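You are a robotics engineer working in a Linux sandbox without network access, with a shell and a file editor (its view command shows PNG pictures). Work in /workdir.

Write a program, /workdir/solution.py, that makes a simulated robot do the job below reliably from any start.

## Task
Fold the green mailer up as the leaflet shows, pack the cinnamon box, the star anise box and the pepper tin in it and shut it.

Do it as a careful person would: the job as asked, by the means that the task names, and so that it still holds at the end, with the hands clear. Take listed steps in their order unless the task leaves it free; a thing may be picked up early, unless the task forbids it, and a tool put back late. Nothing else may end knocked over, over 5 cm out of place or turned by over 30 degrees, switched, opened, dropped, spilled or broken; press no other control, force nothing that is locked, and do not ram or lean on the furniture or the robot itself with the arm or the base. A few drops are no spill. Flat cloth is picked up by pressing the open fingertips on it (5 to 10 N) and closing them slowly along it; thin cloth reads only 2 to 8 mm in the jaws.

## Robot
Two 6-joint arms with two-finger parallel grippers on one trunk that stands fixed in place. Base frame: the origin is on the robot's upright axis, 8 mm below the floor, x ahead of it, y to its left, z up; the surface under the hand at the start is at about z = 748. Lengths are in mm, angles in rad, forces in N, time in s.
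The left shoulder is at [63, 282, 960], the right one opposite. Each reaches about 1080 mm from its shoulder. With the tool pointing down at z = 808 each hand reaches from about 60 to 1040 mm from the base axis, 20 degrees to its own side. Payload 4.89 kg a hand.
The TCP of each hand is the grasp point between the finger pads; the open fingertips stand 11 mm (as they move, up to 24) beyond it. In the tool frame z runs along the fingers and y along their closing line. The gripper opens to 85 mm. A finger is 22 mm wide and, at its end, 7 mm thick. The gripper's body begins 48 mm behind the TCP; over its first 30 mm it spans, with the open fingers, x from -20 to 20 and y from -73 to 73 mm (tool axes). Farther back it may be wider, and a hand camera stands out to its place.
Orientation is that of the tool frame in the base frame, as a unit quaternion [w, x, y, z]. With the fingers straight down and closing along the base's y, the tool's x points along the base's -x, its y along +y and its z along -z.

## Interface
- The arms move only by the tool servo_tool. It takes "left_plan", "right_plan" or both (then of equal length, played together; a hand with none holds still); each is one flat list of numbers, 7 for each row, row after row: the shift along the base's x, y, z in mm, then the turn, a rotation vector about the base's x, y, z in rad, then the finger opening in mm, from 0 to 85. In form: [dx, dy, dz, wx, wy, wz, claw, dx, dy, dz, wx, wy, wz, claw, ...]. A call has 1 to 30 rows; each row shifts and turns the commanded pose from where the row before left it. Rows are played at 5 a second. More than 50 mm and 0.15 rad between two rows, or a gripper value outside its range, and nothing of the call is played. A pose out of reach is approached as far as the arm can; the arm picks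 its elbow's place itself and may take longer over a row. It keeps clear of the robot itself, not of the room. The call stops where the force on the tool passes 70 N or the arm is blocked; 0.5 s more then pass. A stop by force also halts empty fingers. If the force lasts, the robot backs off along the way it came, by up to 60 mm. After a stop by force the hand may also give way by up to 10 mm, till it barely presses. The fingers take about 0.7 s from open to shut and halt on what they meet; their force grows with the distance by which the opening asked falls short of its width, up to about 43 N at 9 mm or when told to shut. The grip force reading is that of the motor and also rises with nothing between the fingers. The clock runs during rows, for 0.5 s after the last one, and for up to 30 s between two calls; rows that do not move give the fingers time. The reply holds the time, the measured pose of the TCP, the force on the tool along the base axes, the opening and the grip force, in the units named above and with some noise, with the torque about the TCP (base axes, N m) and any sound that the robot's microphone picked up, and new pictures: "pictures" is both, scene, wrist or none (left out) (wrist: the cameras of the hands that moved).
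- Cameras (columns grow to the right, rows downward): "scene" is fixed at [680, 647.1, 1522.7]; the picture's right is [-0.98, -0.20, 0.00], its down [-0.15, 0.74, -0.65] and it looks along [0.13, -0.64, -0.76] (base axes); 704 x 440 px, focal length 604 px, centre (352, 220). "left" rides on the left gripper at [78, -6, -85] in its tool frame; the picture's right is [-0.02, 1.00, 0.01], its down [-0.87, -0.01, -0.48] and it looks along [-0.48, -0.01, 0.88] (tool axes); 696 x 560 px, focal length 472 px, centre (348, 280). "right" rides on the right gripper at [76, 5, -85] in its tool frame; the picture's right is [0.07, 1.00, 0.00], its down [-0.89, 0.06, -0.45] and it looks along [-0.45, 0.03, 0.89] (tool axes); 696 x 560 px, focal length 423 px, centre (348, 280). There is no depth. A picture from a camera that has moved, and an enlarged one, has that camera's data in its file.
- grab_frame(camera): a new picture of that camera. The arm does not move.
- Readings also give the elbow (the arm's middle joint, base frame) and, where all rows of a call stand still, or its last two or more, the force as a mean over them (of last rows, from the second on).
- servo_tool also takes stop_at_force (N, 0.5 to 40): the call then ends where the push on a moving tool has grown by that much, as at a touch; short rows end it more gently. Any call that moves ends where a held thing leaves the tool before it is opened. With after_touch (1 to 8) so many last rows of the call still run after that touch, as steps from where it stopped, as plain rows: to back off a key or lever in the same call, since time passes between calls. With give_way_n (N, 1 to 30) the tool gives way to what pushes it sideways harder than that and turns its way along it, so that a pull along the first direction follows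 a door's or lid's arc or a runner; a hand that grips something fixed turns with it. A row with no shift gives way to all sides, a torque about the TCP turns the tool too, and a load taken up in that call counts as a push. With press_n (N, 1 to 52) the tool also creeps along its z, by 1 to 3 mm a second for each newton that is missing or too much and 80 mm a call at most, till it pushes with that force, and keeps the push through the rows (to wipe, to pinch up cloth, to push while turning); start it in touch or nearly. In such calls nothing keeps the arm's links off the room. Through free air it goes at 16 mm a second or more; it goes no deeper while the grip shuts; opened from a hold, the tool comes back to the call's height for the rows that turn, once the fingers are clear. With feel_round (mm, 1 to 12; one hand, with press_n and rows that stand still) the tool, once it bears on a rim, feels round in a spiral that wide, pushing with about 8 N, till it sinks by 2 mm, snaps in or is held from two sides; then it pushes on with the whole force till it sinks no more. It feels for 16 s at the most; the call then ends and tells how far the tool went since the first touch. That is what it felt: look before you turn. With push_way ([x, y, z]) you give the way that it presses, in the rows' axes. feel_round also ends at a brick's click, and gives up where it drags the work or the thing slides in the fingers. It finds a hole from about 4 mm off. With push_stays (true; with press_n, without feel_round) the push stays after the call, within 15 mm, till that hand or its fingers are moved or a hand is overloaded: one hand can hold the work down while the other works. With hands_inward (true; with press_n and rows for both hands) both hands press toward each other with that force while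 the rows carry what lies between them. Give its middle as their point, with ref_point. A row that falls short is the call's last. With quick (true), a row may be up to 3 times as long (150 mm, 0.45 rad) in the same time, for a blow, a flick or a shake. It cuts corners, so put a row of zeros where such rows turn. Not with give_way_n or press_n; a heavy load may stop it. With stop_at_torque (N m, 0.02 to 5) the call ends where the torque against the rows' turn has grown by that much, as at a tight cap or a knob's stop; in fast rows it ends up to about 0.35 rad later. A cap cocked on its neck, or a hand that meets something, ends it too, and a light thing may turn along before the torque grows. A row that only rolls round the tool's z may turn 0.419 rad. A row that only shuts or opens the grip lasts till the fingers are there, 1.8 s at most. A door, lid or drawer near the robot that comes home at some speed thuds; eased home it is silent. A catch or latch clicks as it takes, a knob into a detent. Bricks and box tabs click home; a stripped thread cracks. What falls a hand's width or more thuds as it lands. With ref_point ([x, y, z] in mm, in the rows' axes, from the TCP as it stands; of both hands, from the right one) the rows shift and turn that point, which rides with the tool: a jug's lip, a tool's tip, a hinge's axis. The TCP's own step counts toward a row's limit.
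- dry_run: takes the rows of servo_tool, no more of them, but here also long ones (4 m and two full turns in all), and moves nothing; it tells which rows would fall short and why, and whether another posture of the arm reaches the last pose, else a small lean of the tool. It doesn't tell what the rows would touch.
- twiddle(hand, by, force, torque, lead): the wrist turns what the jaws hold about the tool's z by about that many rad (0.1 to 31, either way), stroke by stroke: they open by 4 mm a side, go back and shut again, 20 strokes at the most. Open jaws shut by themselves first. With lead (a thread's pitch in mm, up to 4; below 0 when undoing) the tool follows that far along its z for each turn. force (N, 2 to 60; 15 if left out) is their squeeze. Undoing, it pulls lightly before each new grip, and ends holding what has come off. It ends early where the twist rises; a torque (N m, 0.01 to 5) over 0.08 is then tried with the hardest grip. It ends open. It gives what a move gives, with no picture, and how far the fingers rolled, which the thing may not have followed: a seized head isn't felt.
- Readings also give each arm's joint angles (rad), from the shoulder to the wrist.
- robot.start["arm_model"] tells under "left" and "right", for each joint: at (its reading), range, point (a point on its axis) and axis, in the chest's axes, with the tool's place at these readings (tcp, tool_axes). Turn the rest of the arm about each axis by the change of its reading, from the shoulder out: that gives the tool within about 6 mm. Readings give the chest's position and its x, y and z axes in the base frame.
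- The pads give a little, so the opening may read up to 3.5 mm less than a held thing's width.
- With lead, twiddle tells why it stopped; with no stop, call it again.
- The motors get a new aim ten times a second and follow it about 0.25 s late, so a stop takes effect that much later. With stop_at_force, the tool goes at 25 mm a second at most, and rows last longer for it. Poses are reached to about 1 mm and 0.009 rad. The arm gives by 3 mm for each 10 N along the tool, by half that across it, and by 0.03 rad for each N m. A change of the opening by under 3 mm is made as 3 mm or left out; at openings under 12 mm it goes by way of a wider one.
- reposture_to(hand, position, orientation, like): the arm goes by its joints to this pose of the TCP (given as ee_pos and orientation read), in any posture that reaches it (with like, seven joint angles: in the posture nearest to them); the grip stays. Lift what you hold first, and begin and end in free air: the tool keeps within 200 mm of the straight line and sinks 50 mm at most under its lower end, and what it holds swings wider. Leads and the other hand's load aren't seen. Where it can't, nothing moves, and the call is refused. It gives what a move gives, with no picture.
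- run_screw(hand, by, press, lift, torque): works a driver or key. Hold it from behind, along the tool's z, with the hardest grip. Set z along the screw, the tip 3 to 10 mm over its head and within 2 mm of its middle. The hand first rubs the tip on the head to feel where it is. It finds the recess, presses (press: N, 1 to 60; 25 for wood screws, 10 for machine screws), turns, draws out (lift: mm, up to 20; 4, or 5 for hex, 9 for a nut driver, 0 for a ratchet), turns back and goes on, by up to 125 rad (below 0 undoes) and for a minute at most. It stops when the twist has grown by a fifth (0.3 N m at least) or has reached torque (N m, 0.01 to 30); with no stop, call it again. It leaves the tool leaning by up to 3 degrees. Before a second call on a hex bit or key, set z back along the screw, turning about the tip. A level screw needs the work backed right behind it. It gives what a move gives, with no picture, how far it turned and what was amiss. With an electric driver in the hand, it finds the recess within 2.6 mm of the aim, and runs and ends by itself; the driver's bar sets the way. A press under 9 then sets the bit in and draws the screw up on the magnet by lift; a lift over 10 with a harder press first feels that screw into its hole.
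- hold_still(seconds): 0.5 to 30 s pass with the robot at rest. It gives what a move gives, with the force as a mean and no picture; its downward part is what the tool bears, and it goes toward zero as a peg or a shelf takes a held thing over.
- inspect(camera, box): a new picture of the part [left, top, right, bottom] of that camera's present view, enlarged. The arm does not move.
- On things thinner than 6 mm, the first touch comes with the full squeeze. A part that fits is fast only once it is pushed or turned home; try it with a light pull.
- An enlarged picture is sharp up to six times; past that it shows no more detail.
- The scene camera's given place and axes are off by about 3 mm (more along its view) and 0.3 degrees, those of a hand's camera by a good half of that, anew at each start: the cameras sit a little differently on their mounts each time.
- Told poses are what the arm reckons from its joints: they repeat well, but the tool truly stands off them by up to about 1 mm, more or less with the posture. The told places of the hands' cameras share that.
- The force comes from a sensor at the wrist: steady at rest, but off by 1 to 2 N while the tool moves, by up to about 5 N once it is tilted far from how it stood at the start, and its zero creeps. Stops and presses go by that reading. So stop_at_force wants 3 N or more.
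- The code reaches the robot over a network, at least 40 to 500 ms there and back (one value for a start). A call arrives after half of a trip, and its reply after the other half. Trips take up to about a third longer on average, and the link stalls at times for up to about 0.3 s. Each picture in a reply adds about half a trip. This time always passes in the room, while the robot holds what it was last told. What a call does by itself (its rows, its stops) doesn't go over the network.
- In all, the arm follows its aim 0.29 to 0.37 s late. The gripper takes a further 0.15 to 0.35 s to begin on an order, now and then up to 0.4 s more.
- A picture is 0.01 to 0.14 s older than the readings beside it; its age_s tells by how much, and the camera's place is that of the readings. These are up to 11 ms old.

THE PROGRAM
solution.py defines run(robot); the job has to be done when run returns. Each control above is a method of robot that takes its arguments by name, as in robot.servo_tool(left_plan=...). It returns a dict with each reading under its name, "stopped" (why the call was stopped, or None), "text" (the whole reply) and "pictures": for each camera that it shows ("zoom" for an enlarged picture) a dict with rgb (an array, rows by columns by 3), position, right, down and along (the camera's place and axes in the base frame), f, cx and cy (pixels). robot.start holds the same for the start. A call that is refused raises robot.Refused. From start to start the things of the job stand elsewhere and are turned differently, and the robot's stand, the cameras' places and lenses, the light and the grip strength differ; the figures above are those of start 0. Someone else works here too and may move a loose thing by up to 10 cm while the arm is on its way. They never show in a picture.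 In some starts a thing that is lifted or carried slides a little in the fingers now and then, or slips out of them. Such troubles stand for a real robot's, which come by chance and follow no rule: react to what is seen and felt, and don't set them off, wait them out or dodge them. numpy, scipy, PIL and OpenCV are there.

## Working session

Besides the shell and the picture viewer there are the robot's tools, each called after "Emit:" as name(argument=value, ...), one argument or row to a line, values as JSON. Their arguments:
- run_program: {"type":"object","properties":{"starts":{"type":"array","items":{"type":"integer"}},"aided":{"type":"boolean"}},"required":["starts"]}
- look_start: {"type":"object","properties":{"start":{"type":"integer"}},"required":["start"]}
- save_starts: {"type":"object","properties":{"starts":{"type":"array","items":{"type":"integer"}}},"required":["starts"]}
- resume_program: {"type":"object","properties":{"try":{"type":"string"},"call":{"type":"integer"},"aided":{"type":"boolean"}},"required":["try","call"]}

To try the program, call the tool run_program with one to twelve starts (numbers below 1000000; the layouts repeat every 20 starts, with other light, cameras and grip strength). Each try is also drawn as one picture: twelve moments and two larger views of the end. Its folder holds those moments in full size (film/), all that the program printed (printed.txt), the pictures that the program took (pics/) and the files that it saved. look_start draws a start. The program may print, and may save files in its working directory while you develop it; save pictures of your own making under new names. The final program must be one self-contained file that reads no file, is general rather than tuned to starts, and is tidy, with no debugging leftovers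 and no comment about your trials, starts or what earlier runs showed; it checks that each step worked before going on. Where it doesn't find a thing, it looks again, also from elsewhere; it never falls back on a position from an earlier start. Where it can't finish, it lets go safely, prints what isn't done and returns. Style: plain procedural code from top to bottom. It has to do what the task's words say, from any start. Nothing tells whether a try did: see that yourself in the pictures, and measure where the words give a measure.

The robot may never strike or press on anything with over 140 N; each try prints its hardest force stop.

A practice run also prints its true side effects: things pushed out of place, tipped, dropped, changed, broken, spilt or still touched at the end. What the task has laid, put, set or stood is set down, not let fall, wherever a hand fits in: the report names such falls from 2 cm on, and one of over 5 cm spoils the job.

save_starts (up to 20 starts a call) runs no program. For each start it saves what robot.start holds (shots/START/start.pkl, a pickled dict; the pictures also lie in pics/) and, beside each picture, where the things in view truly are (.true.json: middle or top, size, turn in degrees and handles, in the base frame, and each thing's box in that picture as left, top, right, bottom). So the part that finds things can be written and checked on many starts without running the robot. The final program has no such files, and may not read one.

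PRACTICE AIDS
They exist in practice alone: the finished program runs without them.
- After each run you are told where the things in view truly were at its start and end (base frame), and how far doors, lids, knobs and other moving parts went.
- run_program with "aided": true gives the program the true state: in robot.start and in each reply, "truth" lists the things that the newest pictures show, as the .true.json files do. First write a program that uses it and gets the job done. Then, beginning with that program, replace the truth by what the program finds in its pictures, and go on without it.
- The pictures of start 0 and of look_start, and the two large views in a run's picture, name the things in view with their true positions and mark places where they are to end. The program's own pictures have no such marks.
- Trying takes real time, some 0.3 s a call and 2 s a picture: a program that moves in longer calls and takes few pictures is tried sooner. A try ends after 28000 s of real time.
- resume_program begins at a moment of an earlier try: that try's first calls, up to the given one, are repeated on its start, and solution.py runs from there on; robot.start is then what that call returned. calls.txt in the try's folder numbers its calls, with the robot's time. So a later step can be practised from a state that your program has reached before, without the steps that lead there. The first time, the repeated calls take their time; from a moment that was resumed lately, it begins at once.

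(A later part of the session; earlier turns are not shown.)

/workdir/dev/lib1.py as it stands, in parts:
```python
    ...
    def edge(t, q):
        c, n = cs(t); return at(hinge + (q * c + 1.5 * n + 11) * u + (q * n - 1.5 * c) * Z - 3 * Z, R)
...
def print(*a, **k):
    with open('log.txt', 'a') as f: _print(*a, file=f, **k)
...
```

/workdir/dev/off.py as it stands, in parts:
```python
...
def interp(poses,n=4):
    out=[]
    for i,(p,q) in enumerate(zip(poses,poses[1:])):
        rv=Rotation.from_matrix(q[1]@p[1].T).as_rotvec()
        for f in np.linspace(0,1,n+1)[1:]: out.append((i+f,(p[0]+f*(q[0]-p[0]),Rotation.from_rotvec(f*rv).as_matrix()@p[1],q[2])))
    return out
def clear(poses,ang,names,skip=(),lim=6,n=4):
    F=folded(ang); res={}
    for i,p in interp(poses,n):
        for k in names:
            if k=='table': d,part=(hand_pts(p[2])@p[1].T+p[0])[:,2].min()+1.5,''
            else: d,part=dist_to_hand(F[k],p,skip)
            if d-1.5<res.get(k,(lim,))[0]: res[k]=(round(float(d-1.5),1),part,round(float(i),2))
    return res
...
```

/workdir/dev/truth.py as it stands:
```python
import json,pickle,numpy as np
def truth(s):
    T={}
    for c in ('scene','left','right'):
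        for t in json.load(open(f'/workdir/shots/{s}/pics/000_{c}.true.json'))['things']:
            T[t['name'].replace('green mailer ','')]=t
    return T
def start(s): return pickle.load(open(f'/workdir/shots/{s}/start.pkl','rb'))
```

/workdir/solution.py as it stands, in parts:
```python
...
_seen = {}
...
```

View /workdir/dev/v.png

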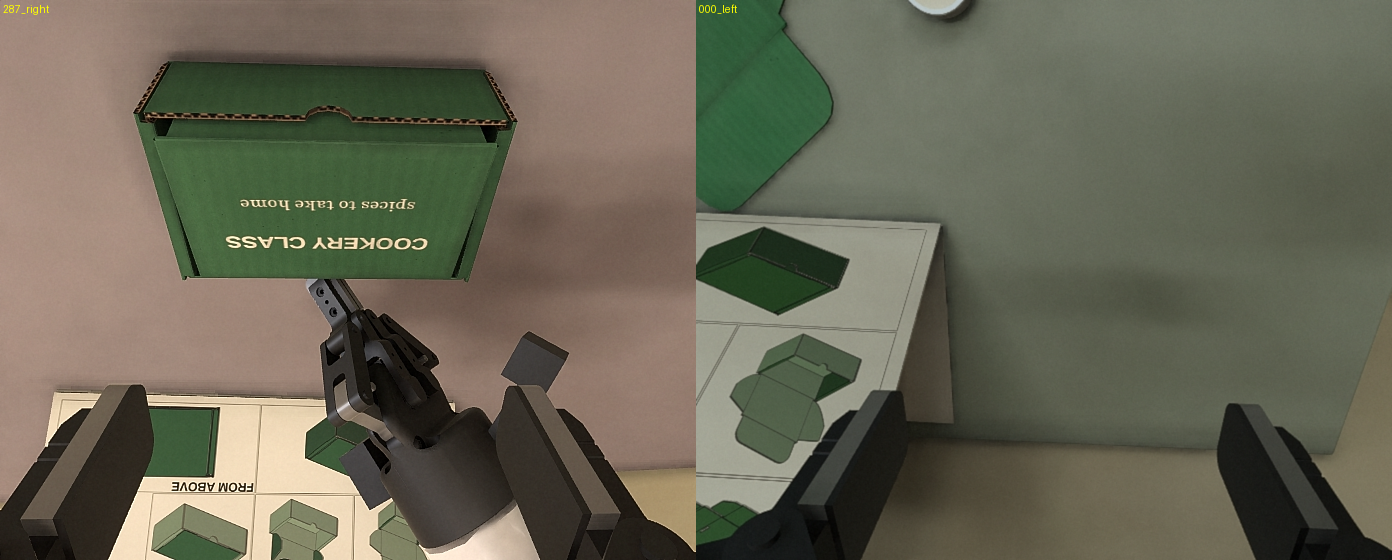

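```bash
mkdir -p /workdir/src && cd /workdir && cat > src/a_head.py <<'EOF'
"""Folds the green mailer as its leaflet shows, packs the three spices in it and shuts it.

Most places are given in the mailer's frame: its origin lies on the table under the middle of the
base, X points to the right, Y toward the lid and Z up. The base is 2a long and 2b wide, the walls
are H high. A side s is 1 for right and -1 for left. Lengths are in mm, angles in degrees.
A pose is (TCP position, tool axes, opening) in the robot's base frame.
"""
import re

import cv2
import numpy as np
from scipy.spatial.transform import Rotation

X, Y, Z = np.eye(3)
SIDES = {1: 'right', -1: 'left'}
HINGES = ['front wall', 'back wall', 'lid', 'tuck flap'] + [
    f'{side} {part}' for side in SIDES.values()
    for part in ('front ear', 'back ear', 'outer wall', 'wall top', 'inner wall', 'lid wing')]
ANISE, TIN, CINNAMON = 'star anise box', 'pepper tin', 'cinnamon box'
LOOKS = {ANISE: ('red', 52, 40), TIN: ('bright', 46, 46), CINNAMON: ('yellow', 75, 30)}
FINGERTIPS = np.array([[x * i, y * j, z] for x, y, z in ((11, 6.5, 0), (6.5, 12.5, -7))
                       for i in (1, -1) for j in (1, -1)])

link = {}    # the robot, its last reply and what it has heard
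aim = {}     # the commanded pose of each hand
box = {}     # the mailer's place, sizes and hinge angles, and the hand cameras' mounting errors
spices = {}  # the place and size of each spice


# ---------------------------------------------------------------- geometry

def unit(v):
    return np.asarray(v, float) / np.linalg.norm(v)


def cs(angle):
    return np.cos(np.radians(angle)), np.sin(np.radians(angle))


def rot(axis, angle):
    return cv2.Rodrigues(axis * np.radians(angle))[0]


def wrap(angle, period=360):
    return (angle + period / 2) % period - period / 2


def sizes():
    return box['a'], box['b'], box['H']


def frame(thing):
    return np.array([thing['x'], thing['y'], thing['z']]), rot(Z, thing['yaw'])


def to_base(points, thing):
    origin, axes = frame(thing)
    return origin + np.asarray(points, float) @ axes.T


def from_base(points, thing):
    origin, axes = frame(thing)
    return (points - origin) @ axes


def panels(a, b, H):
    """The flat blank: name, parent, outward direction, distance of the hinge, outline."""
    wall, lid, flap, wing = a - 3.6, a - 11, a - 16.5, H - 9.5
    y1 = b + H
    y2 = y1 + 2 * b - 3.5
    y3 = y2 + H - 6
    x1, x2, x3 = a + H, a + H + 7.3, a + 2 * H + 5.2

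    def across(half):
        return half + [(-x, y) for x, y in half[::-1]]

    def along(half):
        return half + [(x, -y) for x, y in half[::-1]]

    ear = np.array([(wall, b + 2), (wall + b - 5, b + 2), (wall + b - 5, y1 - 17),
                    (wall + 24, y1 - 3.5), (wall, y1 - 2)])
    result = [('base', None, Y, 0, across([(a, -b), (a, b)])),
              ('front wall', 'base', -Y, b, across([(wall, -b), (wall, -y1)])),
              ('back wall', 'base', Y, b, across([(wall, b), (wall, y1)])),
              ('lid', 'back wall', Y, y1, across([(lid, y1), (lid, y2)])),
              ('tuck flap', 'lid', Y, y2, across([(flap, y2), (flap, y3 - 20), (flap - 20, y3)]))]
    for s, side in SIDES.items():
        for part, parent, hinge, outline in (
                ('front ear', 'front wall', wall, ear * [1, -1]),
                ('back ear', 'back wall', wall, ear),
                ('lid wing', 'lid', lid, [(lid, y1), (lid + 8, y1 + 15), (lid + 20, y1 + 28),
                                          (lid + wing, y1 + wing), (lid + wing, y2 - 23), (lid, y2 - 6)]),
                ('outer wall', 'base', a, along([(a, b + 1.3), (x1, b + 1.3)])),
                ('wall top', f'{side} outer wall', x1, along([(x1, b - 2.7), (x2, b - 2.7)])),
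                ('inner wall', f'{side} wall top', x2, along([(x2, b - 2.7), (x3, b - 6)]))):
            result.append((f'{side} {part}', parent, s * X, hinge, np.multiply(outline, [s, 1])))
    return result


def mailer_faces(mailer):
    """The outlines of the card's panels in the base frame, folded by the hinge angles."""
    origin, axes = frame(mailer)
    placed, faces = {None: (origin + 1.5 * Z, axes)}, []
    for name, parent, out, distance, outline in panels(mailer['a'], mailer['b'], mailer['H']):
        origin, axes = placed[parent]
        folded = axes @ rot(np.array([out[1], -out[0], 0]), mailer.get(name, 0))
        placed[name] = origin + (axes - folded) @ out * distance, folded
        faces.append(placed[name][0] + outline @ folded[:, :2].T)
    return faces


def carton_faces(carton):
    half = [carton['length'] / 2, carton['width'] / 2, carton['height']]
    corners = to_base([np.multiply((x, y, z), half) for z in (0, 1)
                       for x, y in ((1, 1), (1, -1), (-1, -1), (-1, 1))], carton)
    return [corners[4:]] + [corners[[i, (i + 1) % 4, (i + 1) % 4 + 4, i + 4]] for i in range(4)]


def tin_faces(tin):
    c, n = cs(np.arange(0, 360, 15))
    return [to_base(np.c_[c, n, 0 * c] * tin['width'] / 2 + tin['height'] * Z, tin)]


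EOF
cat > src/c_vision.py <<'EOF'
# ---------------------------------------------------------------- seeing

def pictures_of(reply):
    """The reply's pictures, with colour measures that are taken relative to the table's colour."""
    result = []
    for camera, picture in reply['pictures'].items():
        log = np.log(cv2.GaussianBlur(picture['rgb'].astype(np.float32), (0, 0), 0.7) + 6)
        tint, bright = log[..., 1:2] - log[..., ::2], log.mean(2)
        plain = (bright > 4.1) & (abs(tint - [-0.06, 0.12]) < [0.2, 0.3]).all(2)
        if not plain.any():
            continue
        green, yellow = np.moveaxis(tint - np.median(tint[plain], 0), 2, 0)
        bright = bright - np.median(bright[plain])
        card = (green > 0.17) & (yellow > -0.05)
        hidden = (bright < -0.8) & (abs(green) < 0.17)
        votes = np.where(card, 1, np.where(hidden, 0, -1)).astype(np.float32)
        result.append(dict(
            picture, camera=camera, hidden=hidden.astype(np.float32), bright=np.clip(bright, -0.5, 1),
            axes=np.column_stack([picture['right'], picture['down'], picture['along']]),
            green=np.clip(green, 0, 0.4), red=np.clip(-green, 0, 0.7) * (yellow < 0.1 - 1.2 * green),
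            yellow=np.clip(yellow, 0, 0.7) * (green < 0.04) * (yellow > -1.5 * green - 0.1),
            votes=cv2.resize(votes, None, fx=0.25, fy=0.25, interpolation=cv2.INTER_AREA)))
    return result


def camera_of(picture):
    """The camera's place and axes, corrected by its mounting error."""
    error = np.array([box.get((picture['camera'], k), 0.0) for k in range(6)])
    return picture['position'] + picture['axes'] @ error[:3], picture['axes'] @ rot(error[3:], 1)


def project(picture, points):
    position, axes = camera_of(picture)
    seen = (points - position) @ axes
    return picture['f'] * seen[..., :2] / np.maximum(seen[..., 2:], 20) + [picture['cx'] - 0.5, picture['cy'] - 0.5]


def on_plane(picture, pixels, z):
    position, axes = camera_of(picture)
    rays = np.c_[(pixels + 0.5 - [picture['cx'], picture['cy']]) / picture['f'], np.ones(len(pixels))] @ axes.T
    return position + rays * ((z - position[2]) / np.minimum(rays[:, 2:], -0.01))


def sample(image, pixels, outside=0.0):
    return cv2.remap(image, pixels.astype(np.float32), None, cv2.INTER_LINEAR, borderValue=outside)


def silhouette(outlines, shape):
    mask = np.zeros(shape, np.uint8)
    for outline in outlines:
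        cv2.fillPoly(mask, [np.int32(np.round(outline * 16))], 1, shift=4)
    return mask


def agreement(mailer, pictures):
    """Green pixels less other pixels under the mailer's silhouette."""
    faces = mailer_faces(mailer)
    corners, ends = np.vstack(faces), np.cumsum([len(face) for face in faces])[:-1]
    return sum((silhouette(np.split((project(p, corners) - 1.5) / 4, ends), p['votes'].shape) * p['votes']).sum()
               for p in pictures)


def match(mailer, pictures, steps):
    """Roughly fits the named numbers of the mailer, in ever smaller steps, to the green areas."""
    best = agreement(mailer, pictures)
    for scale in (1, 0.5, 0.25, 0.1):
        before = None
        while best != before:
            before = best
            for name, step in steps.items():
                for sign in (1, -1):
                    trial = {**mailer, name: mailer[name] + sign * scale * step}
                    score = agreement(trial, pictures)
                    if score > best + 2:
                        best, mailer = score, trial
    return mailer


def find_edges(thing, picture, search):
    """Seeks colour edges across the thing's silhouette. Gives, for points of the silhouette, their
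    make-up from the corners, their offset, the normal, the distance to the edge and if one is there."""
    faces = thing['faces'](thing)
    corners, first, outlines, blends, offsets, normals = np.vstack(faces), 0, [], [], [], []
    for face in faces:
        offset = unit(np.cross(face, np.roll(face, -1, 0)).sum(0)) * thing['thickness'] / 2
        offset *= np.sign(offset @ (picture['position'] - face[0]))
        outline = project(picture, face + offset)
        outlines.append(outline)
        sense = np.sign(cv2.contourArea(np.float32(outline), True))
        for i, step in enumerate(np.roll(outline, -1, 0) - outline):
            count = min(int(np.linalg.norm(step) / 6 + 0.7), 60)
            for share in (np.arange(count) + 0.5) / max(count, 1):
                blend = np.zeros(len(corners))
                blend[[first + i, first + (i + 1) % len(face)]] = 1 - share, share
                blends.append(blend)
                offsets.append(offset)
                normals.append(sense * unit([step[1], -step[0]]))
        first += len(face)
    blends, offsets = np.reshape(blends, (-1, len(corners))), np.reshape(offsets, (-1, 3))
    normals = np.reshape(normals, (-1, 2))
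    if not len(normals):
        return blends, offsets, normals, np.zeros(0), np.zeros(0, bool)
    reach_out = np.arange(-search - 2, search + 2.1, 0.5)
    lines = project(picture, blends @ corners + offsets)[:, None] + reach_out[:, None] * normals[:, None]
    covered = sample(silhouette(outlines, picture['hidden'].shape), lines[:, reach_out >= 3]).any(1)
    keep = ~covered & (sample(picture['hidden'], lines[:, [0, -1]], 1.0).max(1) < 0.5)
    profiles = sample(picture[thing['colour']], lines)[keep]
    fall = np.maximum(profiles[:, :-4] - profiles[:, 4:], 0)
    middles = reach_out[2:-2]
    peak = middles[(fall * (1 - 0.3 * abs(middles) / search)).argmax(1)]
    near = fall * (abs(middles - peak[:, None]) <= 2) + 1e-9
    return blends[keep], offsets[keep], normals[keep], near @ middles / near.sum(1), fall.max(1) > 0.07


def fit(thing, pictures, spreads, searches=(12, 8, 5, 4, 4)):
    """Fits the named numbers of a thing, each known beforehand to within its spread, to the edges
    in the pictures. Gives the share of the visible silhouette that lies on an edge."""
    names, spread = list(spreads), np.array(list(spreads.values()), float)
    gone, share = np.zeros(len(names)), 0
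    for search in searches:
        edges = [find_edges(thing, picture, search) for picture in pictures]

        def positions():
            corners = np.vstack(thing['faces'](thing))
            return np.concatenate([(project(picture, blends @ corners + offsets) * normals).sum(1)
                                   for picture, (blends, offsets, normals, _, _) in zip(pictures, edges)])

        if sum(edge[4].sum() for edge in edges) < 10:
            return 0
        miss, found = (np.concatenate([edge[k] for edge in edges]) for k in (3, 4))
        present, slopes = positions(), []
        for name, step in zip(names, spread / 100):
            thing[name] += step
            slopes.append((positions() - present) * 100)
            thing[name] -= step
        slopes = np.array(slopes)
        weighted = slopes * found / (1 + (3 * miss / search) ** 2) ** 2 / 4
        change = np.linalg.solve(weighted @ slopes.T + np.eye(len(names)), weighted @ miss - gone)
        gone += change
        for name, step in zip(names, change * spread):
            thing[name] += step
        share = np.mean(found & (abs(miss - change @ slopes) < 2.5))
    return share


def find_blank(pictures):
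    """Finds the flat blank wherever it lies and however it is turned."""
    guesses = [match({**box, 'x': x, 'y': 0, 'yaw': yaw}, pictures, {'x': 50, 'y': 50, 'yaw': 15})
               for x in (430, 680) for yaw in range(-180, 180, 45)]
    box.update(max(guesses, key=lambda guess: agreement(guess, pictures)))
    box.update(match(box, pictures, {'x': 10, 'y': 10, 'yaw': 4, 'a': 6, 'b': 3, 'H': 3}))
    return fit(box, pictures, {'x': 30, 'y': 30, 'z': 10, 'yaw': 10, 'a': 8, 'b': 5, 'H': 5}, (20, 14, 10, 7, 5, 4))


def carton_guesses(name, picture):
    colour, length, width = LOOKS[name]
    for level in (0.4, 0.2):
        mask = cv2.morphologyEx(np.uint8(picture[colour] > level), cv2.MORPH_OPEN, np.ones((3, 3)))
        mask = cv2.morphologyEx(mask, cv2.MORPH_CLOSE, np.ones((7, 7)))
        for contour in cv2.findContours(mask, cv2.RETR_EXTERNAL, cv2.CHAIN_APPROX_SIMPLE)[0]:
            outline = np.float32(on_plane(picture, contour[:, 0], box['z'] + 12)[:, :2])
            (x, y), sides, yaw = cv2.minAreaRect(outline)
            if 0.5 < cv2.contourArea(outline) / (length * width) < 2.5 and max(sides) < length + 40:
                yield x, y, yaw
                yield x, y, yaw + 90


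def tin_guesses(picture):
    """Places of discs that are brighter than what lies round them on all sides."""
    grid = np.stack(np.meshgrid(np.arange(100, 1150, 2), np.arange(-650, 650, 2), box['z'] + 18), -1)[:, :, 0]
    flat = sample(picture['bright'], project(picture, grid))
    disc = cv2.morphologyEx(flat, cv2.MORPH_CLOSE, np.ones((3, 3)))
    ways = np.transpose(cs(np.arange(0, 360, 22.5)))
    rims = [np.roll(disc, np.int32(np.round(8 * way)), (0, 1)) - np.roll(flat, np.int32(np.round(14 * way)), (0, 1))
            for way in ways]
    score = cv2.GaussianBlur(np.sort(rims, 0)[1], (0, 0), 1)
    for _ in range(2):
        row, column = np.unravel_index(score.argmax(), score.shape)
        if score[row, column] > 0.09:
            yield grid[row, column, 0], grid[row, column, 1], 0
        cv2.circle(score, (int(column), int(row)), 15, 0, -1)


def find_spice(name, pictures):
    """Finds a spice on the table and notes it in spices; tells whether it was found."""
    colour, length, width = LOOKS[name]
    spreads = {'x': 15, 'y': 15, 'width': 3, 'height': 1}
    if name != TIN:
        spreads.update(yaw=15, length=4)
    best = 0.55
    for picture in pictures:
        for x, y, yaw in tin_guesses(picture) if name == TIN else carton_guesses(name, picture):
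            if not (100 < x < 1150 and abs(y) < 650):
                continue
            spice = dict(x=x, y=y, z=box['z'], yaw=yaw, length=length, width=width, height=18, thickness=0,
                         colour=colour, faces=tin_faces if name == TIN else carton_faces)
            score = fit(spice, pictures, spreads, (10, 7, 5, 4))
            score -= 3 * ((spice['length'] / length - 1) ** 2 + (spice['width'] / width - 1) ** 2)
            if score > best:
                best, spices[name] = score, spice
    return best > 0.55


EOF
cat > dev/vt1.py <<'EOF'
import sys,os,time; sys.path.insert(0,'/workdir/dev')
exec(open('/workdir/src/a_head.py').read()); exec(open('/workdir/src/c_vision.py').read())
from truth import truth,start
np.set_printoptions(precision=1,suppress=True,linewidth=200)
for s in sys.argv[1:]:
    T=truth(s); m=T['green mailer']; box.clear(); spices.clear()
    box.update(x=600,y=0,z=742,yaw=-90,a=88,b=53,H=57,thickness=3,colour='green',faces=mailer_faces)
    P=pictures_of(start(s)); t=time.time(); q=find_blank(P); t1=time.time()
    o='%s q=%.2f %s H=%.1f'%(s,q,np.array([box['x']-m['centre'][0],box['y']-m['centre'][1],box['z']-m['foot_top_z'][0],wrap(box['yaw']-m['yaw']),box['a']-m['size'][0]/2,box['b']-m['size'][1]/2]),box['H'])
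    for n in LOOKS:
        if find_spice(n,P) and n in T:
            k=spices[n]; e=np.array([k['x']-T[n]['centre'][0],k['y']-T[n]['centre'][1],k['width']-T[n]['size'][1]]+([wrap(k['yaw']-T[n]['yaw'],180)] if n!=TIN else [])); o+=' |'+' '.join('%.0f'%v for v in e)
        else: o+=' |%s %s %s'%(n,n in spices,n in T)
    print(o,'%.0f %.0fs'%(t1-t,time.time()-t1))
EOF
export OMP_NUM_THREADS=1; (python3 dev/vt1.py $(seq 0 9) > /tmp/a.txt 2>&1 & python3 dev/vt1.py $(seq 10 19) > /tmp/b.txt 2>&1; wait); cat /tmp/a.txt /tmp/b.txt
```

```text
0 q=0.82 [-0.2 -0.8  1.   0.6  1.  -0.2] H=51.4 |-1 1 -0 2 |-3 -1 0 |-2 -0 -2 -2 1 0s
1 q=0.73 [ 2.   0.1 -2.2 -0.  -0.6  0.6] H=55.0 |8 -0 2 -0 |0 1 1 |-1 0 0 -0 1 0s
2 q=0.63 [ 0.7  0.7 -1.8 -0.   1.   0.5] H=61.6 |-2 -1 1 0 |0 1 -1 |2 -1 1 0 1 0s
3 q=0.83 [ 1.8 -0.6 -2.4 -0.3 -2.5  0.8] H=61.8 |2 -2 -0 -1 |4 0 -2 |2 -2 -2 0 1 0s
4 q=0.83 [ 3.3 -0.1  2.  -0.1  0.2  0.4] H=53.2 |3 2 -2 0 |-1 -5 -0 |-3 -3 -1 0 1 0s
5 q=0.77 [ 0.6 -0.5 -0.3  0.3 -0.1  0.1] H=54.1 |2 -4 1 -1 |-0 -2 -1 |2 -10 2 -3 1 0s
6 q=0.91 [0.4 1.  1.2 0.2 0.3 0.1] H=61.2 |1 -0 -0 -0 |-447 881 1 |1 0 -0 -0 1 0s
7 q=0.58 [-0.6 -2.2  6.1 -0.7  2.4  1. ] H=59.2 |-143 -356 2 71 |pepper tin False True |-0 -1 -1 1 1 0s
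8 q=0.94 [-2.3 -1.7  9.8 -0.2  6.1 -1.2] H=51.3 |-0 2 -0 -0 |-5 -1 -1 |1 4 -1 0 1 0s
9 q=0.63 [-0.1  1.3  4.6  0.4  3.5 -0.2] H=59.2 |-2 -1 -0 -1 |-1 1 -1 |-59 -831 0 36 1 0s
10 q=0.91 [ 3.3 -1.3  1.3  0.2  2.4  0.5] H=52.7 |2 -0 -1 0 |3 -1 -1 |2 -1 -1 -0 1 0s
11 q=0.70 [ 1.8  1.8  4.4  0.3  3.5 -0.3] H=52.1 |-1 -2 -0 -0 |-5 13 -1 |-5 6 2 1 1 0s
12 q=0.66 [-0.3 -0.1 -1.7  0.1  0.4  0.3] H=57.5 |-0 -1 -1 -0 |-8 2 -2 |-1 -0 -2 -1 1 0s
13 q=0.83 [ 0.7  1.9 -1.1  0.   0.9  0.4] H=53.0 |3 4 1 0 |-1 2 -2 |3 2 -0 1 1 0s
14 q=0.86 [ 1.5  0.6  0.8 -0.2  0.1  0.1] H=60.9 |0 -0 -1 0 |-0 -2 -1 |2 2 1 1 1 0s
15 q=0.79 [ 1.   0.5 -7.5 -0.3 -3.6 -0.7] H=54.8 |1 4 -1 0 |1 4 2 |1 1 -2 1 1 0s
16 q=0.88 [-0.3  0.5 -1.2 -0.4  1.3 -0.3] H=63.6 |-1 4 1 0 |0 0 -1 |0 4 -1 -1 1 0s
17 q=0.71 [ 3.4 -1.  -2.6 -0.5  0.2  0.1] H=55.6 |3 -1 0 0 |-2 -2 -2 |1 -3 1 0 1 0s
18 q=0.77 [ 1.2 -0.1  3.8 -0.1  2.5 -0.6] H=51.7 |1 -3 -1 -1 |1 -1 -1 |3 -4 1 0 1 0s
19 q=0.79 [ 1.1 -1.5 -9.7 -0.  -3.6  1. ] H=60.3 |5 -2 0 -0 |1 -3 -3 |-2 -6 -0 1 1 0s
```

```bash
cd /workdir && cat > src/b_motion.py <<'EOF'
# ---------------------------------------------------------------- moving

def call(control, **arguments):
    reply = link['reply'] = getattr(link['robot'], control)(**arguments)
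    link['clicks'] += len(re.findall(r'heard:.*click', reply['text']))
    return reply


def reading(s, name):
    return np.array(link['reply'][f'{SIDES[s]}_{name}'], float)


def measured(s):
    axes = Rotation.from_quat(np.roll(reading(s, 'orientation'), -1)).as_matrix()
    return reading(s, 'ee_pos'), axes, float(np.clip(reading(s, 'gripper_width'), 0, 85))


def force(s):
    return reading(s, 'ft_force') @ frame(box)[1]


def finger_length(opening):
    """How far the fingertips stand beyond the TCP."""
    return np.sqrt(57.5 ** 2 - (opening / 2 - 5.5) ** 2) - 33


def fingertips(s):
    position, axes, opening = measured(s)
    return from_base(position + axes[:, 2] * finger_length(opening), box)


def tool(s, out, back, camera):
    """Tool axes of a hand that leans outward and backward, its camera outside (0) or in front (-90)."""
    z = -unit([s * np.tan(np.radians(out)), np.tan(np.radians(back)), 1])
    c, n = cs(camera)
    x = Rotation.align_vectors([z], [-Z])[0].apply([s * c, n, 0])
    return np.column_stack([x, np.cross(z, x), z])


def at(tips, axes, opening=0, thing=box):
    """The pose that puts the middle between the fingertips at a place in a thing's frame."""
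    axes = frame(thing)[1] @ axes
    return to_base(tips, thing) - axes[:, 2] * finger_length(opening), axes, opening


def viewing(target, axes, distance):
    """The pose from which the hand's camera looks at a point of the base frame."""
    axes = rot(Z, -90) @ axes
    return target - axes @ ([77, 0, -85] + distance * np.array([-0.47, 0, 0.88])), axes, 85


def shifted(s, shift):
    return aim[s][0] + frame(box)[1] @ shift, aim[s][1], aim[s][2]


def opened(s, opening):
    return aim[s][0], aim[s][1], opening


def extent(axes, direction):
    """How far the shut fingertips reach in a direction."""
    return (FINGERTIPS @ (direction @ axes)).max()


def behind(hinge, flat, upright, angle, radius, axes):
    """The pose in which the shut fingertips touch the back of a panel folded by an angle."""
    c, n = cs(angle)
    way = c * upright - n * flat
    tips = hinge + radius * (c * flat + n * upright) - way * (1.5 + extent(axes, way))
    tips[2] = max(tips[2], 1.5 + extent(axes, -Z))
    return at(tips, axes)


def move(ways, step=45, wait=0, carrying=False, **options):
    """Takes one hand or both through their poses, in rows of at most step mm, then waits some rows.
    Gives False where an awaited touch or the loss of a carried thing has cut the way short."""
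    ways = {s: way if isinstance(way, list) else [way] for s, way in ways.items()}
    rows, last = [], {s: aim[s] for s in ways}
    for leg in range(max(map(len, ways.values()))):
        goal = {s: way[min(leg, len(way) - 1)] for s, way in ways.items()}
        change = {s: np.r_[goal[s][0] - last[s][0], Rotation.from_matrix(goal[s][1] @ last[s][1].T).as_rotvec()]
                  for s in ways}
        count = 1 + int(max(max(np.linalg.norm(c[:3]) / step, np.linalg.norm(c[3:]) / 0.14) for c in change.values()))
        rows += [(leg, {s: [*change[s] / count, goal[s][2]] for s in ways})] * count
        last = goal
    rows += [(leg, {s: [0] * 6 + [last[s][2]] for s in ways})] * wait
    for first in range(0, len(rows), 30):
        part = rows[first:first + 30]
        reply = call('servo_tool', **{f'{SIDES[s]}_plan': [float(v) for _, row in part for v in row[s]] for s in ways},
                     **options)
        stopped = reply['stopped']
        if not stopped and 'out of reach' not in reply['text']:
            continue
        remaining = {s: [aim[s]] for s in SIDES}
        for s in SIDES:
            aim[s] = measured(s)[:2] + (last.get(s, aim[s])[2],)
        if stopped and 'left the tool' in stopped:
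            if carrying:
                return False
            leg = part[:int(re.search(r'row (\d+)', stopped + ' row 30')[1])][-1][0]
            remaining.update({s: way[min(leg, len(way) - 1):] for s, way in ways.items()})
            return move(remaining, step, wait, **options)
        if stopped and 'stop_at_force' in options:
            return False
        raise RuntimeError(stopped or 'a pose is out of reach')
    aim.update(last)
    return True


def snapshots(sides):
    return [picture for s in sides for picture in pictures_of(link['robot'].grab_frame(camera=SIDES[s]))]


def press(places, newtons):
    """Presses fingertips on the flat card; places holds (x, y, tool axes, opening) for each hand."""
    move({s: at([x, y, 9 + extent(axes, -Z)], axes, opening) for s, (x, y, axes, opening) in places.items()},
         step=25, wait=2)
    unloaded = {s: force(s)[2] for s in places}
    depth = dict.fromkeys(places, min(12, 5 + newtons / 4))
    for _ in range(5):
        move({s: shifted(s, -depth[s] * Z) for s in places}, step=2, wait=2)
        missing = {s: newtons + unloaded[s] - force(s)[2] for s in places}
        if max(missing.values()) < 3:
            return
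        depth = {s: np.clip(missing[s] / 2.8, 0, 10) for s in places}
    if max(missing.values()) > newtons / 2:
        raise RuntimeError('the fingers found nothing to press on')


def prise(s, hinge, out, length, axes, newtons, angle):
    """Lifts a flat panel by pushing on its cut edge while the other hand holds the card against that."""
    def edge(fold, radius):
        c, n = cs(fold)
        return at(hinge + (radius * c + 1.5 * n + 11) * out + (radius * n - 1.5 * c - 3) * Z, axes)

    move({s: at(hinge + (length + 17) * out + 6 * Z, axes)}, step=25, wait=2)
    unloaded = force(s)
    move({s: edge(0, length + 6)}, step=2)
    depth, more = 0, 4
    for _ in range(6):
        depth += more
        move({s: edge(0, length - depth), -s: shifted(-s, 0.8 * more * out)}, step=2, wait=2)
        missing = newtons - (force(s) - unloaded) @ out
        if missing < 2:
            break
        more = min(4, missing / 3.5)
    move({s: [edge(fold, length - depth + 3 * cs(fold)[1]) for fold in np.linspace(0, angle, 9)[1:]]}, step=4, wait=2)
    move({s: [edge(angle, length + 8), edge(angle - 10, length + 18)], -s: shifted(-s, -0.8 * depth * out)}, step=6)


def rise(sides, height):
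    move({s: shifted(s, max(height - fingertips(s)[2], 0) * Z) for s in sides}, step=15)


EOF
cat > src/d_place.py <<'EOF'
# ---------------------------------------------------------------- finding and placing the blank

def survey():
    """Measures the blank, and the cameras' mounting errors, from several sides. Gives the pictures."""
    box.update(dict.fromkeys(HINGES, 0.0), x=600, y=0, z=742, yaw=-90, a=88, b=53, H=57,
               thickness=3, colour='green', faces=mailer_faces)
    errors = {(side, k): spread for side in SIDES.values() for k, spread in enumerate([2, 2, 3, 0.2, 0.2, 0.2])}
    box.update(dict.fromkeys(errors, 0.0))
    pictures = pictures_of(link['reply'])
    for elsewhere in (480, 650, 560, 420):
        middle = to_base(35 * Y, box) if find_blank(pictures) > 0.4 else np.array([elsewhere, 0, 742])
        middle = np.clip(middle, [430, -120, 725], [760, 120, 760])
        move({s: viewing(middle - s * 200 * Y, tool(s, 0, -25, -90), 460) for s in SIDES}, wait=2)
        pictures = snapshots(SIDES)
        box.update(z=742, a=88, b=53, H=57)
        if find_blank(pictures) < 0.6:
            continue
        for camera in (-20, 40):
            move({s: viewing(middle - s * 20 * Y - (camera + 20) * X, tool(s, 8, -15, camera), 420) for s in SIDES},
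                 wait=2)
            pictures += snapshots(SIDES)
        if fit(box, pictures, {'x': 30, 'y': 30, 'z': 10, 'yaw': 10, 'a': 8, 'b': 5, 'H': 5, **errors}) < 0.7:
            continue
        box['z'] += feel_card()
        fit(box, pictures, {'x': 30, 'y': 30, 'yaw': 10, 'a': 8, 'b': 5, 'H': 5, **errors})
        return pictures
    raise RuntimeError('the mailer was not found')


def holds(line, radius):
    """Two places for the fingertips on a line, in the mailer's frame, through the middle of the base."""
    axes = rot(Z, line)
    places = {s: (*(s * radius * axes[:, 0] + 5 * Y)[:2], axes @ tool(s, 12, 0, -90), 0) for s in SIDES}
    move({s: [at([x, y, z], axes) for z in (170, 25)] for s, (x, y, axes, _) in places.items()}, wait=1)
    return places


def feel_card():
    """Touches the flat card with both hands; gives how much higher it lies than was thought."""
    holds(-90 - box['yaw'], 85)
    heights = []
    for s in SIDES:
        if move({s: shifted(s, -35 * Z)}, step=2, stop_at_force=6):
            raise RuntimeError('the card was not felt')
        heights.append(fingertips(s)[2] - extent(aim[s][1], -Z) - 3)
    rise(SIDES, 120)
    return np.mean(heights)


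def look(*doubtful, sides=tuple(SIDES)):
    """Finds anew where the mailer stands and how its hinges stand, above all the doubtful ones."""
    rise(sides, box['H'] + 25)
    pictures = []
    for out, back, distance in ((10, -8, 380), (0, -15, 480), (15, 5, 450)):
        middle = to_base([0, 10, 40], box)
        move({s: viewing(middle - s * 40 * Y, tool(s, out, back, -45), distance) for s in sides}, wait=2)
        pictures = snapshots(sides) + pictures
        for name in doubtful:
            box[name] = max(range(-30, 121, 10),
                            key=lambda angle: agreement({**box, name: angle}, pictures) - abs(angle - box[name]) / 4)
        spreads = {'x': 15, 'y': 15, 'yaw': 8, **{name: 12 if name in doubtful else 2 for name in HINGES}}
        guesses = [dict(box), dict(match(box, pictures, {'x': 40, 'y': 40, 'yaw': 12}))]
        shares = [fit(guess, pictures, spreads) for guess in guesses]
        if max(shares) > 0.5:
            box.update(guesses[np.argmax(shares)])
            return
    raise RuntimeError('the mailer was not recognised')


def table_margin(points, known):
    """How far points lie behind any front edge that the table, which bears the known points, can have."""
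    normals = np.array(cs(np.arange(-24, 25, 6)))
    return (np.asarray(points)[..., :2] @ normals - (known[:, :2] @ normals).min(0)).min(-1)


def choose_site(known):
    """Where the blank is to lie: square to the robot, on the table and no nearer to the leaflet."""
    a, b, H = sizes()
    farthest = np.vstack(mailer_faces(box))[:, 0].max() - (3 * b + 2 * H - 9.5)
    site = {**box, 'x': min(farthest, 700), 'y': np.clip(to_base(35 * Y, box)[1], -20, 20), 'yaw': -90}
    borne = to_base([[a, -b, 0], [-a, -b, 0], [-a - H - 25, -30, 0]], site)
    site['x'] += max(0, 5 - table_margin(borne, known).min())
    return site


def course(site, turn):
    """The mailer's places on its way to a site; while it turns it keeps away from the leaflet."""
    start, end = to_base(35 * Y, box), to_base(35 * Y, site)
    pivot = end - min(abs(turn), 25) * X
    stations = [(middle, 0) for middle in np.linspace(start, pivot, 4)[1:]]
    stations += [(pivot, angle) for angle in np.linspace(0, turn, 2 + int(abs(turn) / 8))[1:]] + [(end, turn)]
    places = []
    for middle, angle in stations:
        x, y, _ = middle - 35 * rot(Z, box['yaw'] + angle)[:, 1]
        places.append({**box, 'x': x, 'y': y, 'yaw': box['yaw'] + angle})
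    return places


def slide_to(site):
    """Slides and turns the mailer, stroke by stroke, under the fingertips of both hands."""
    for _ in range(8):
        turn = wrap(site['yaw'] - box['yaw'])
        if abs(turn) < 5 and np.hypot(site['x'] - box['x'], site['y'] - box['y']) < 15:
            return
        stroke = np.clip(turn, -60, 60)
        places = holds(0, box['a'] + 25) if abs(turn) < 20 else holds(turn - stroke / 2, 90)
        press(places, 14)
        axes = frame(box)[1]
        stations = course(site, stroke)[:None if stroke == turn else -1]
        move({s: [(to_base(from_base(aim[s][0], box), place), frame(place)[1] @ axes.T @ aim[s][1], 0)
                  for place in stations] for s in SIDES}, step=8, wait=1)
        box.update(stations[-1])
        look()
    raise RuntimeError('the mailer would not slide into place')


EOF
cat > src/e_spices.py <<'EOF'
# ---------------------------------------------------------------- handling the spices

def hand_for(place):
    return 1 if place[1] < box['y'] else -1


def go_over(s, pose):
    """Takes an empty hand to a pose by a way that lies above the open lid."""
    top = box['z'] + 2 * box['H'] + 2 * box['b'] + 45
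    move({s: [(np.maximum(p[0], [-np.inf, -np.inf, top]), p[1], p[2]) for p in (aim[s], pose)] + [pose]}, wait=2)


def stand_by(s):
    pose = viewing(np.array([np.clip(box['x'], 450, 650), box['y'] - s * 300, box['z']]), tool(s, 0, -20, -90), 420)
    if np.linalg.norm(pose[0] - aim[s][0]) > 30:
        go_over(s, pose)


def seek(name):
    """Looks for a spice where it was last, then all over the table."""
    places = [frame(spices[name])[0]] if name in spices else []
    places += [np.array([np.clip(box['x'] + x, 400, 800), y, box['z']])
               for y in (-380, -150, 380, 150) for x in (0, 200)]
    for place in places:
        s = hand_for(place)
        stand_by(-s)
        go_over(s, viewing(np.clip(place, [400, -450, 0], [800, 450, np.inf]), tool(s, 0, -25, -90), 430))
        if find_spice(name, snapshots([s])):
            return
    raise RuntimeError(f'the {name} was not found')


def grip_on(name, s):
    """Where, in a spice's frame, the fingertips go, and the tool's axes there."""
    if name == CINNAMON:
        return np.array([15 - spices[name]['length'] / 2, 0, 8]), rot(Z, -90) @ tool(s, 0, -5, -90)
    return 9 * Z, rot(Z, -90) @ tool(s, 0, -22, -90)


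def holding(s, name):
    return reading(s, 'gripper_width') > aim[s][2] + 1.2 and abs(reading(s, 'gripper_width') - spices[name]['width']) < 6


def pick(name):
    """Picks a spice up from the table; gives the side of the hand that holds it."""
    for _ in range(6):
        place = frame(spices[name])[0]
        s = hand_for(place)
        stand_by(-s)
        go_over(s, viewing(place + 15 * X, tool(s, 0, -25, -90), 260))
        if not find_spice(name, snapshots([s])):
            seek(name)
            continue
        spice = spices[name]
        if np.linalg.norm(frame(spice)[0] - place) > 40:
            continue
        spice['yaw'] = 0 if name == TIN else wrap(spice['yaw'] - s * 45, 180) + s * 45
        tips, axes = grip_on(name, s)
        position, axes, width = at(tips, axes, spice['width'], spice)
        move({s: [(position + z * Z, axes, width + 26) for z in (110, 25)]}, wait=2)
        if find_spice(name, snapshots([s])) and np.linalg.norm(frame(spices[name])[0] - frame(spice)[0]) > 6:
            continue
        spices[name] = spice
        if move({s: (position, axes, width + 26)}, step=5, stop_at_force=6):
            move({s: opened(s, width - 4)}, wait=4)
            if holding(s, name) and move({s: shifted(s, 36 * Z)}, step=12, carrying=True) and holding(s, name):
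                spice['width'] = measured(s)[2]
                return s
        move({s: opened(s, width + 26)}, wait=2)
    raise RuntimeError(f'the {name} could not be picked up')


def carry(s, name, way, step=30):
    """Carries a spice; where it slips out, notes the place and gives False."""
    kept = move({s: way}, step=step, wait=2, carrying=True) and holding(s, name)
    if not kept:
        spices[name]['x'], spices[name]['y'], _ = measured(s)[0]
    return kept


def clearance(points, site):
    """How far points lie outside the way of the blank to its site and the room that folding needs."""
    a, b, H = sizes()
    x, y, _ = from_base(points, site).T
    beside = np.maximum(abs(x) - (a + 2 * H + 90), y - 125 - outward(site))
    swept = np.vstack([face for place in course(site, wrap(site['yaw'] - box['yaw'])) for face in mailer_faces(place)])
    hull = cv2.convexHull(np.float32(np.vstack([swept] + mailer_faces(box))[:, :2]))
    outside = [-cv2.pointPolygonTest(hull, (float(p[0]), float(p[1])), True) - 15 for p in points]
    return np.min([beside, abs(x) - (a + H + 90), outside], 0)


def outward(site):
    """How far a mailer that lies too near the robot is pushed away once its lid is up."""
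    return np.clip(460 - site['x'], 0, 85)


def free_place(name, site, known, pictures):
    """The handiest bare place on the table that is out of the way."""
    here = frame(spices[name])[0]
    places = np.array([[site['x'] + x, site['y'] - hand_for(here) * y, box['z']]
                       for x in range(-80, 281, 20) for y in range(260, 441, 15)])
    cost = np.linalg.norm(places - here, axis=1) / 20 + np.maximum(abs(places[:, 1]) - 370, 0) / 3
    cost += 3 * np.maximum(spices[name]['width'] / 2 + 20 - clearance(places, site), 0)
    cost += np.maximum(45 - table_margin(places, known), 0) + np.maximum(places[:, 0] - 860, 0)
    for other in spices.keys() - {name}:
        cost += 3 * np.maximum(105 - np.linalg.norm(places - frame(spices[other])[0], axis=1), 0)
    patches = places[:, None] + [(x, y, 0) for x in range(-60, 61, 3) for y in range(-45, 46, 3)]
    foreign = np.linalg.norm(patches - here, axis=2) > spices[name]['length'] / 2 + 25
    roughness = []
    for picture in pictures:
        image = cv2.GaussianBlur(np.log(picture['rgb'].astype(np.float32) + 6), (0, 0), 1)
        edges = np.float32(cv2.morphologyEx(image, cv2.MORPH_GRADIENT, np.ones((5, 5))).max(2) > 0.12)
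        roughness.append((sample(np.maximum(edges, picture['hidden']), project(picture, patches), 1.0) * foreign).mean(1))
    return places[np.argmin(cost + np.minimum(600 * np.min(roughness, 0), 60))]


def put_aside(name, site, known, pictures):
    """Moves a spice that lies in the way to a free place."""
    for _ in range(5):
        spice = spices[name]
        if clearance(np.vstack(spice['faces'](spice)), site).min() > 0:
            return
        x, y, z = free_place(name, site, known, pictures)
        s = pick(name)
        goal = {**spices[name], 'x': x, 'y': y, 'yaw': 0}
        tips, axes = grip_on(name, s)
        if carry(s, name, [at(tips + z * Z, axes, aim[s][2], goal) for z in (36, 15)]):
            move({s: shifted(s, -18 * Z)}, step=2, stop_at_force=4)
            spices[name] = goal
        move({s: opened(s, goal['width'] + 26)}, wait=2)
        seek(name)
    raise RuntimeError(f'the {name} could not be put aside')


def berth(name):
    """Where in the mailer a spice is to lie: anise and pepper at the back of the two ends, clear of
    the lid's wings, and the cinnamon between them."""
    a, b, H = sizes()
    anise, tin, cinnamon = (spices[other]['width'] for other in (ANISE, TIN, CINNAMON))
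    spare = 2 * a - anise - tin - cinnamon - 43
    right, left = a - 19.5 - 0.3 * spare - anise, 14 + 0.35 * spare + tin - a
    if name == CINNAMON:
        return np.array([(left + right) / 2, 4, 3])
    if name == TIN:
        return np.array([left - tin / 2, b - 7 - tin / 2, 3])
    return np.array([right + anise / 2, b - 7 - spices[name]['length'] / 2, 3])


def pack(name):
    """Lays a spice in the mailer. Near an end the hand leans away from the wall."""
    a, b, H = sizes()
    end = {ANISE: 1, TIN: -1, CINNAMON: 0}[name]
    for _ in range(5):
        look()
        s = pick(name)
        width, opening = spices[name]['width'], aim[s][2]
        tips, axes = (rot(Z, 90) @ part for part in grip_on(name, s))
        tilt, half = rot(Y, -end * 22), end * width / 2 * X

        def above(x, y, z):
            return at(berth(name) - half + tilt @ (tips + half) + [-end * x, y, z], tilt @ axes, opening)

        x, y, _ = fingertips(s)
        x = s * max(s * x, a + 170)
        if carry(s, name, [at([x, y, 45], axes, opening), at([x, 0, 45], axes, opening),
                           at([s * (a + 150), -20, 45], axes, opening), at([s * (a + 110), -30, H + 35], axes, opening),
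                           above(15, -20, H + 30), above(15, 0, H + 10)]):
            snapshots([s])
            if carry(s, name, above(0, 0, 22), step=10):
                move({s: above(0, 0, -2)}, step=2, stop_at_force=4)
                move({s: opened(s, width + 3)}, wait=2)
                move({s: opened(s, width + 9)}, wait=2)
                move({s: shifted(s, -70 * (tilt @ axes)[:, 2])}, step=8)
                move({s: viewing(to_base([0, 10, 0], box), tool(s, 0, -25, -90), 330)}, wait=2)
                snapshots([s])
                return
    raise RuntimeError(f'the {name} kept slipping out')


EOF
cat > src/f_fold.py <<'EOF'
# ---------------------------------------------------------------- folding

def prise_front_wall(attempt):
    a, b, H = sizes()
    holder, finger = tool(-1, 40, 0, 0), tool(1, 0, 0, -90)
    move({-1: at([15, 10, 70], holder), 1: at([25, -b - H - 17, 70], finger)})
    press({-1: (20, 10, holder, 0)}, 50)
    prise(1, np.array([25, -b, 1.5]), -Y, H, finger, 32 + 3 * attempt, 60)
    box['front wall'] = 30
    look('front wall')
    return box['front wall'] > 18


def crease_back_wall(attempt):
    """Holds the back wall down and swings the base up by the front wall, so that the lid comes off the table."""
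    a, b, H = sizes()
    holder, pinch = tool(-1, 40, 5, 0), tool(1, 15, 0, 0)

    def swung(angle):
        c, n = cs(angle)
        return at([35, b - 2 * b * c, H - 27 + 2 * b * n], pinch)

    move({-1: at([-45, b + H - 18, 25], holder), 1: at([35, -b - H + 15, H + 30], pinch, 60)})
    press({-1: (-45, b + H - 18, holder, 0)}, 40)
    move({1: [at([35, y - b, z], pinch, 60) for y, z in ((20 - H, 12), (35 - H, 14), (0, H - 27))]}, step=10)
    move({1: swung(0)}, wait=4)
    move({1: [swung(angle) for angle in range(10, 61, 10)]}, step=10)
    call('hold_still', seconds=4)
    move({1: [swung(angle) for angle in (50, 40, 32)]}, step=10)
    move({-1: shifted(-1, 30 * Z)}, step=10)
    move({-1: [at([-70, b + H - 18, 140], holder), at([-110, 0, 160], holder)]})
    move({1: [swung(angle) for angle in (20, 10, 0)]}, step=15)
    move({1: at([35, -b, H - 27], pinch, 60)}, wait=4)
    move({1: at([35, -b - 10, H + 30], pinch, 60)})
    box.update({'front wall': 50, 'back wall': 30})
    look('back wall', 'front wall')
    return box['back wall'] > 18


def under_wing(s, angle, aside=0):
    """The pose in which a finger pushes the lid, and with it the back wall, by a wing."""
    a, b, H = sizes()
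    return behind(np.array([s * (a + H - 43 + aside), b, 1.5]), Y, Z, angle, H + 62, tool(s, 50, 0, -90))


def raise_lid(attempt):
    holder = tool(-1, 30, -5, -90)
    move({-1: at([-60, 0, 110], holder), 1: [at([box['a'] + 80, 0, 110], tool(1, 50, 0, -90)), under_wing(1, 15, 40)]})
    press({-1: (-55, 0, holder, 0)}, 35)
    move({1: [under_wing(1, angle) for angle in range(15, 91, 15)]}, step=12)
    call('hold_still', seconds=5)
    move({1: [under_wing(1, angle) for angle in (75, 60, 40)] + [under_wing(1, 40, 50)]}, step=20)
    box['back wall'] = 50
    look('back wall')
    return box['back wall'] > 38


def hold_left_side():
    a, b, H = sizes()
    holder = tool(-1, 30, 0, 0)
    move({-1: at([-a - H - 25, 0, 100], holder, 66)})
    press({-1: (-a - H - 25, 0, holder, 66)}, 45)


def stand_back_wall(attempt):
    """Card springs back by almost half, so the wall is bent far over and held there."""
    a, b, H = sizes()

    def over(angles):
        return [behind(np.array([30, b, 1.5]), Y, Z, angle, H - 10, tool(1, 25, 0, -90)) for angle in angles]

    hold_left_side()
    move({1: [at([a + 80, 0, 110], tool(1, 50, 0, -90)), under_wing(1, 32, 45), under_wing(1, 32)]})
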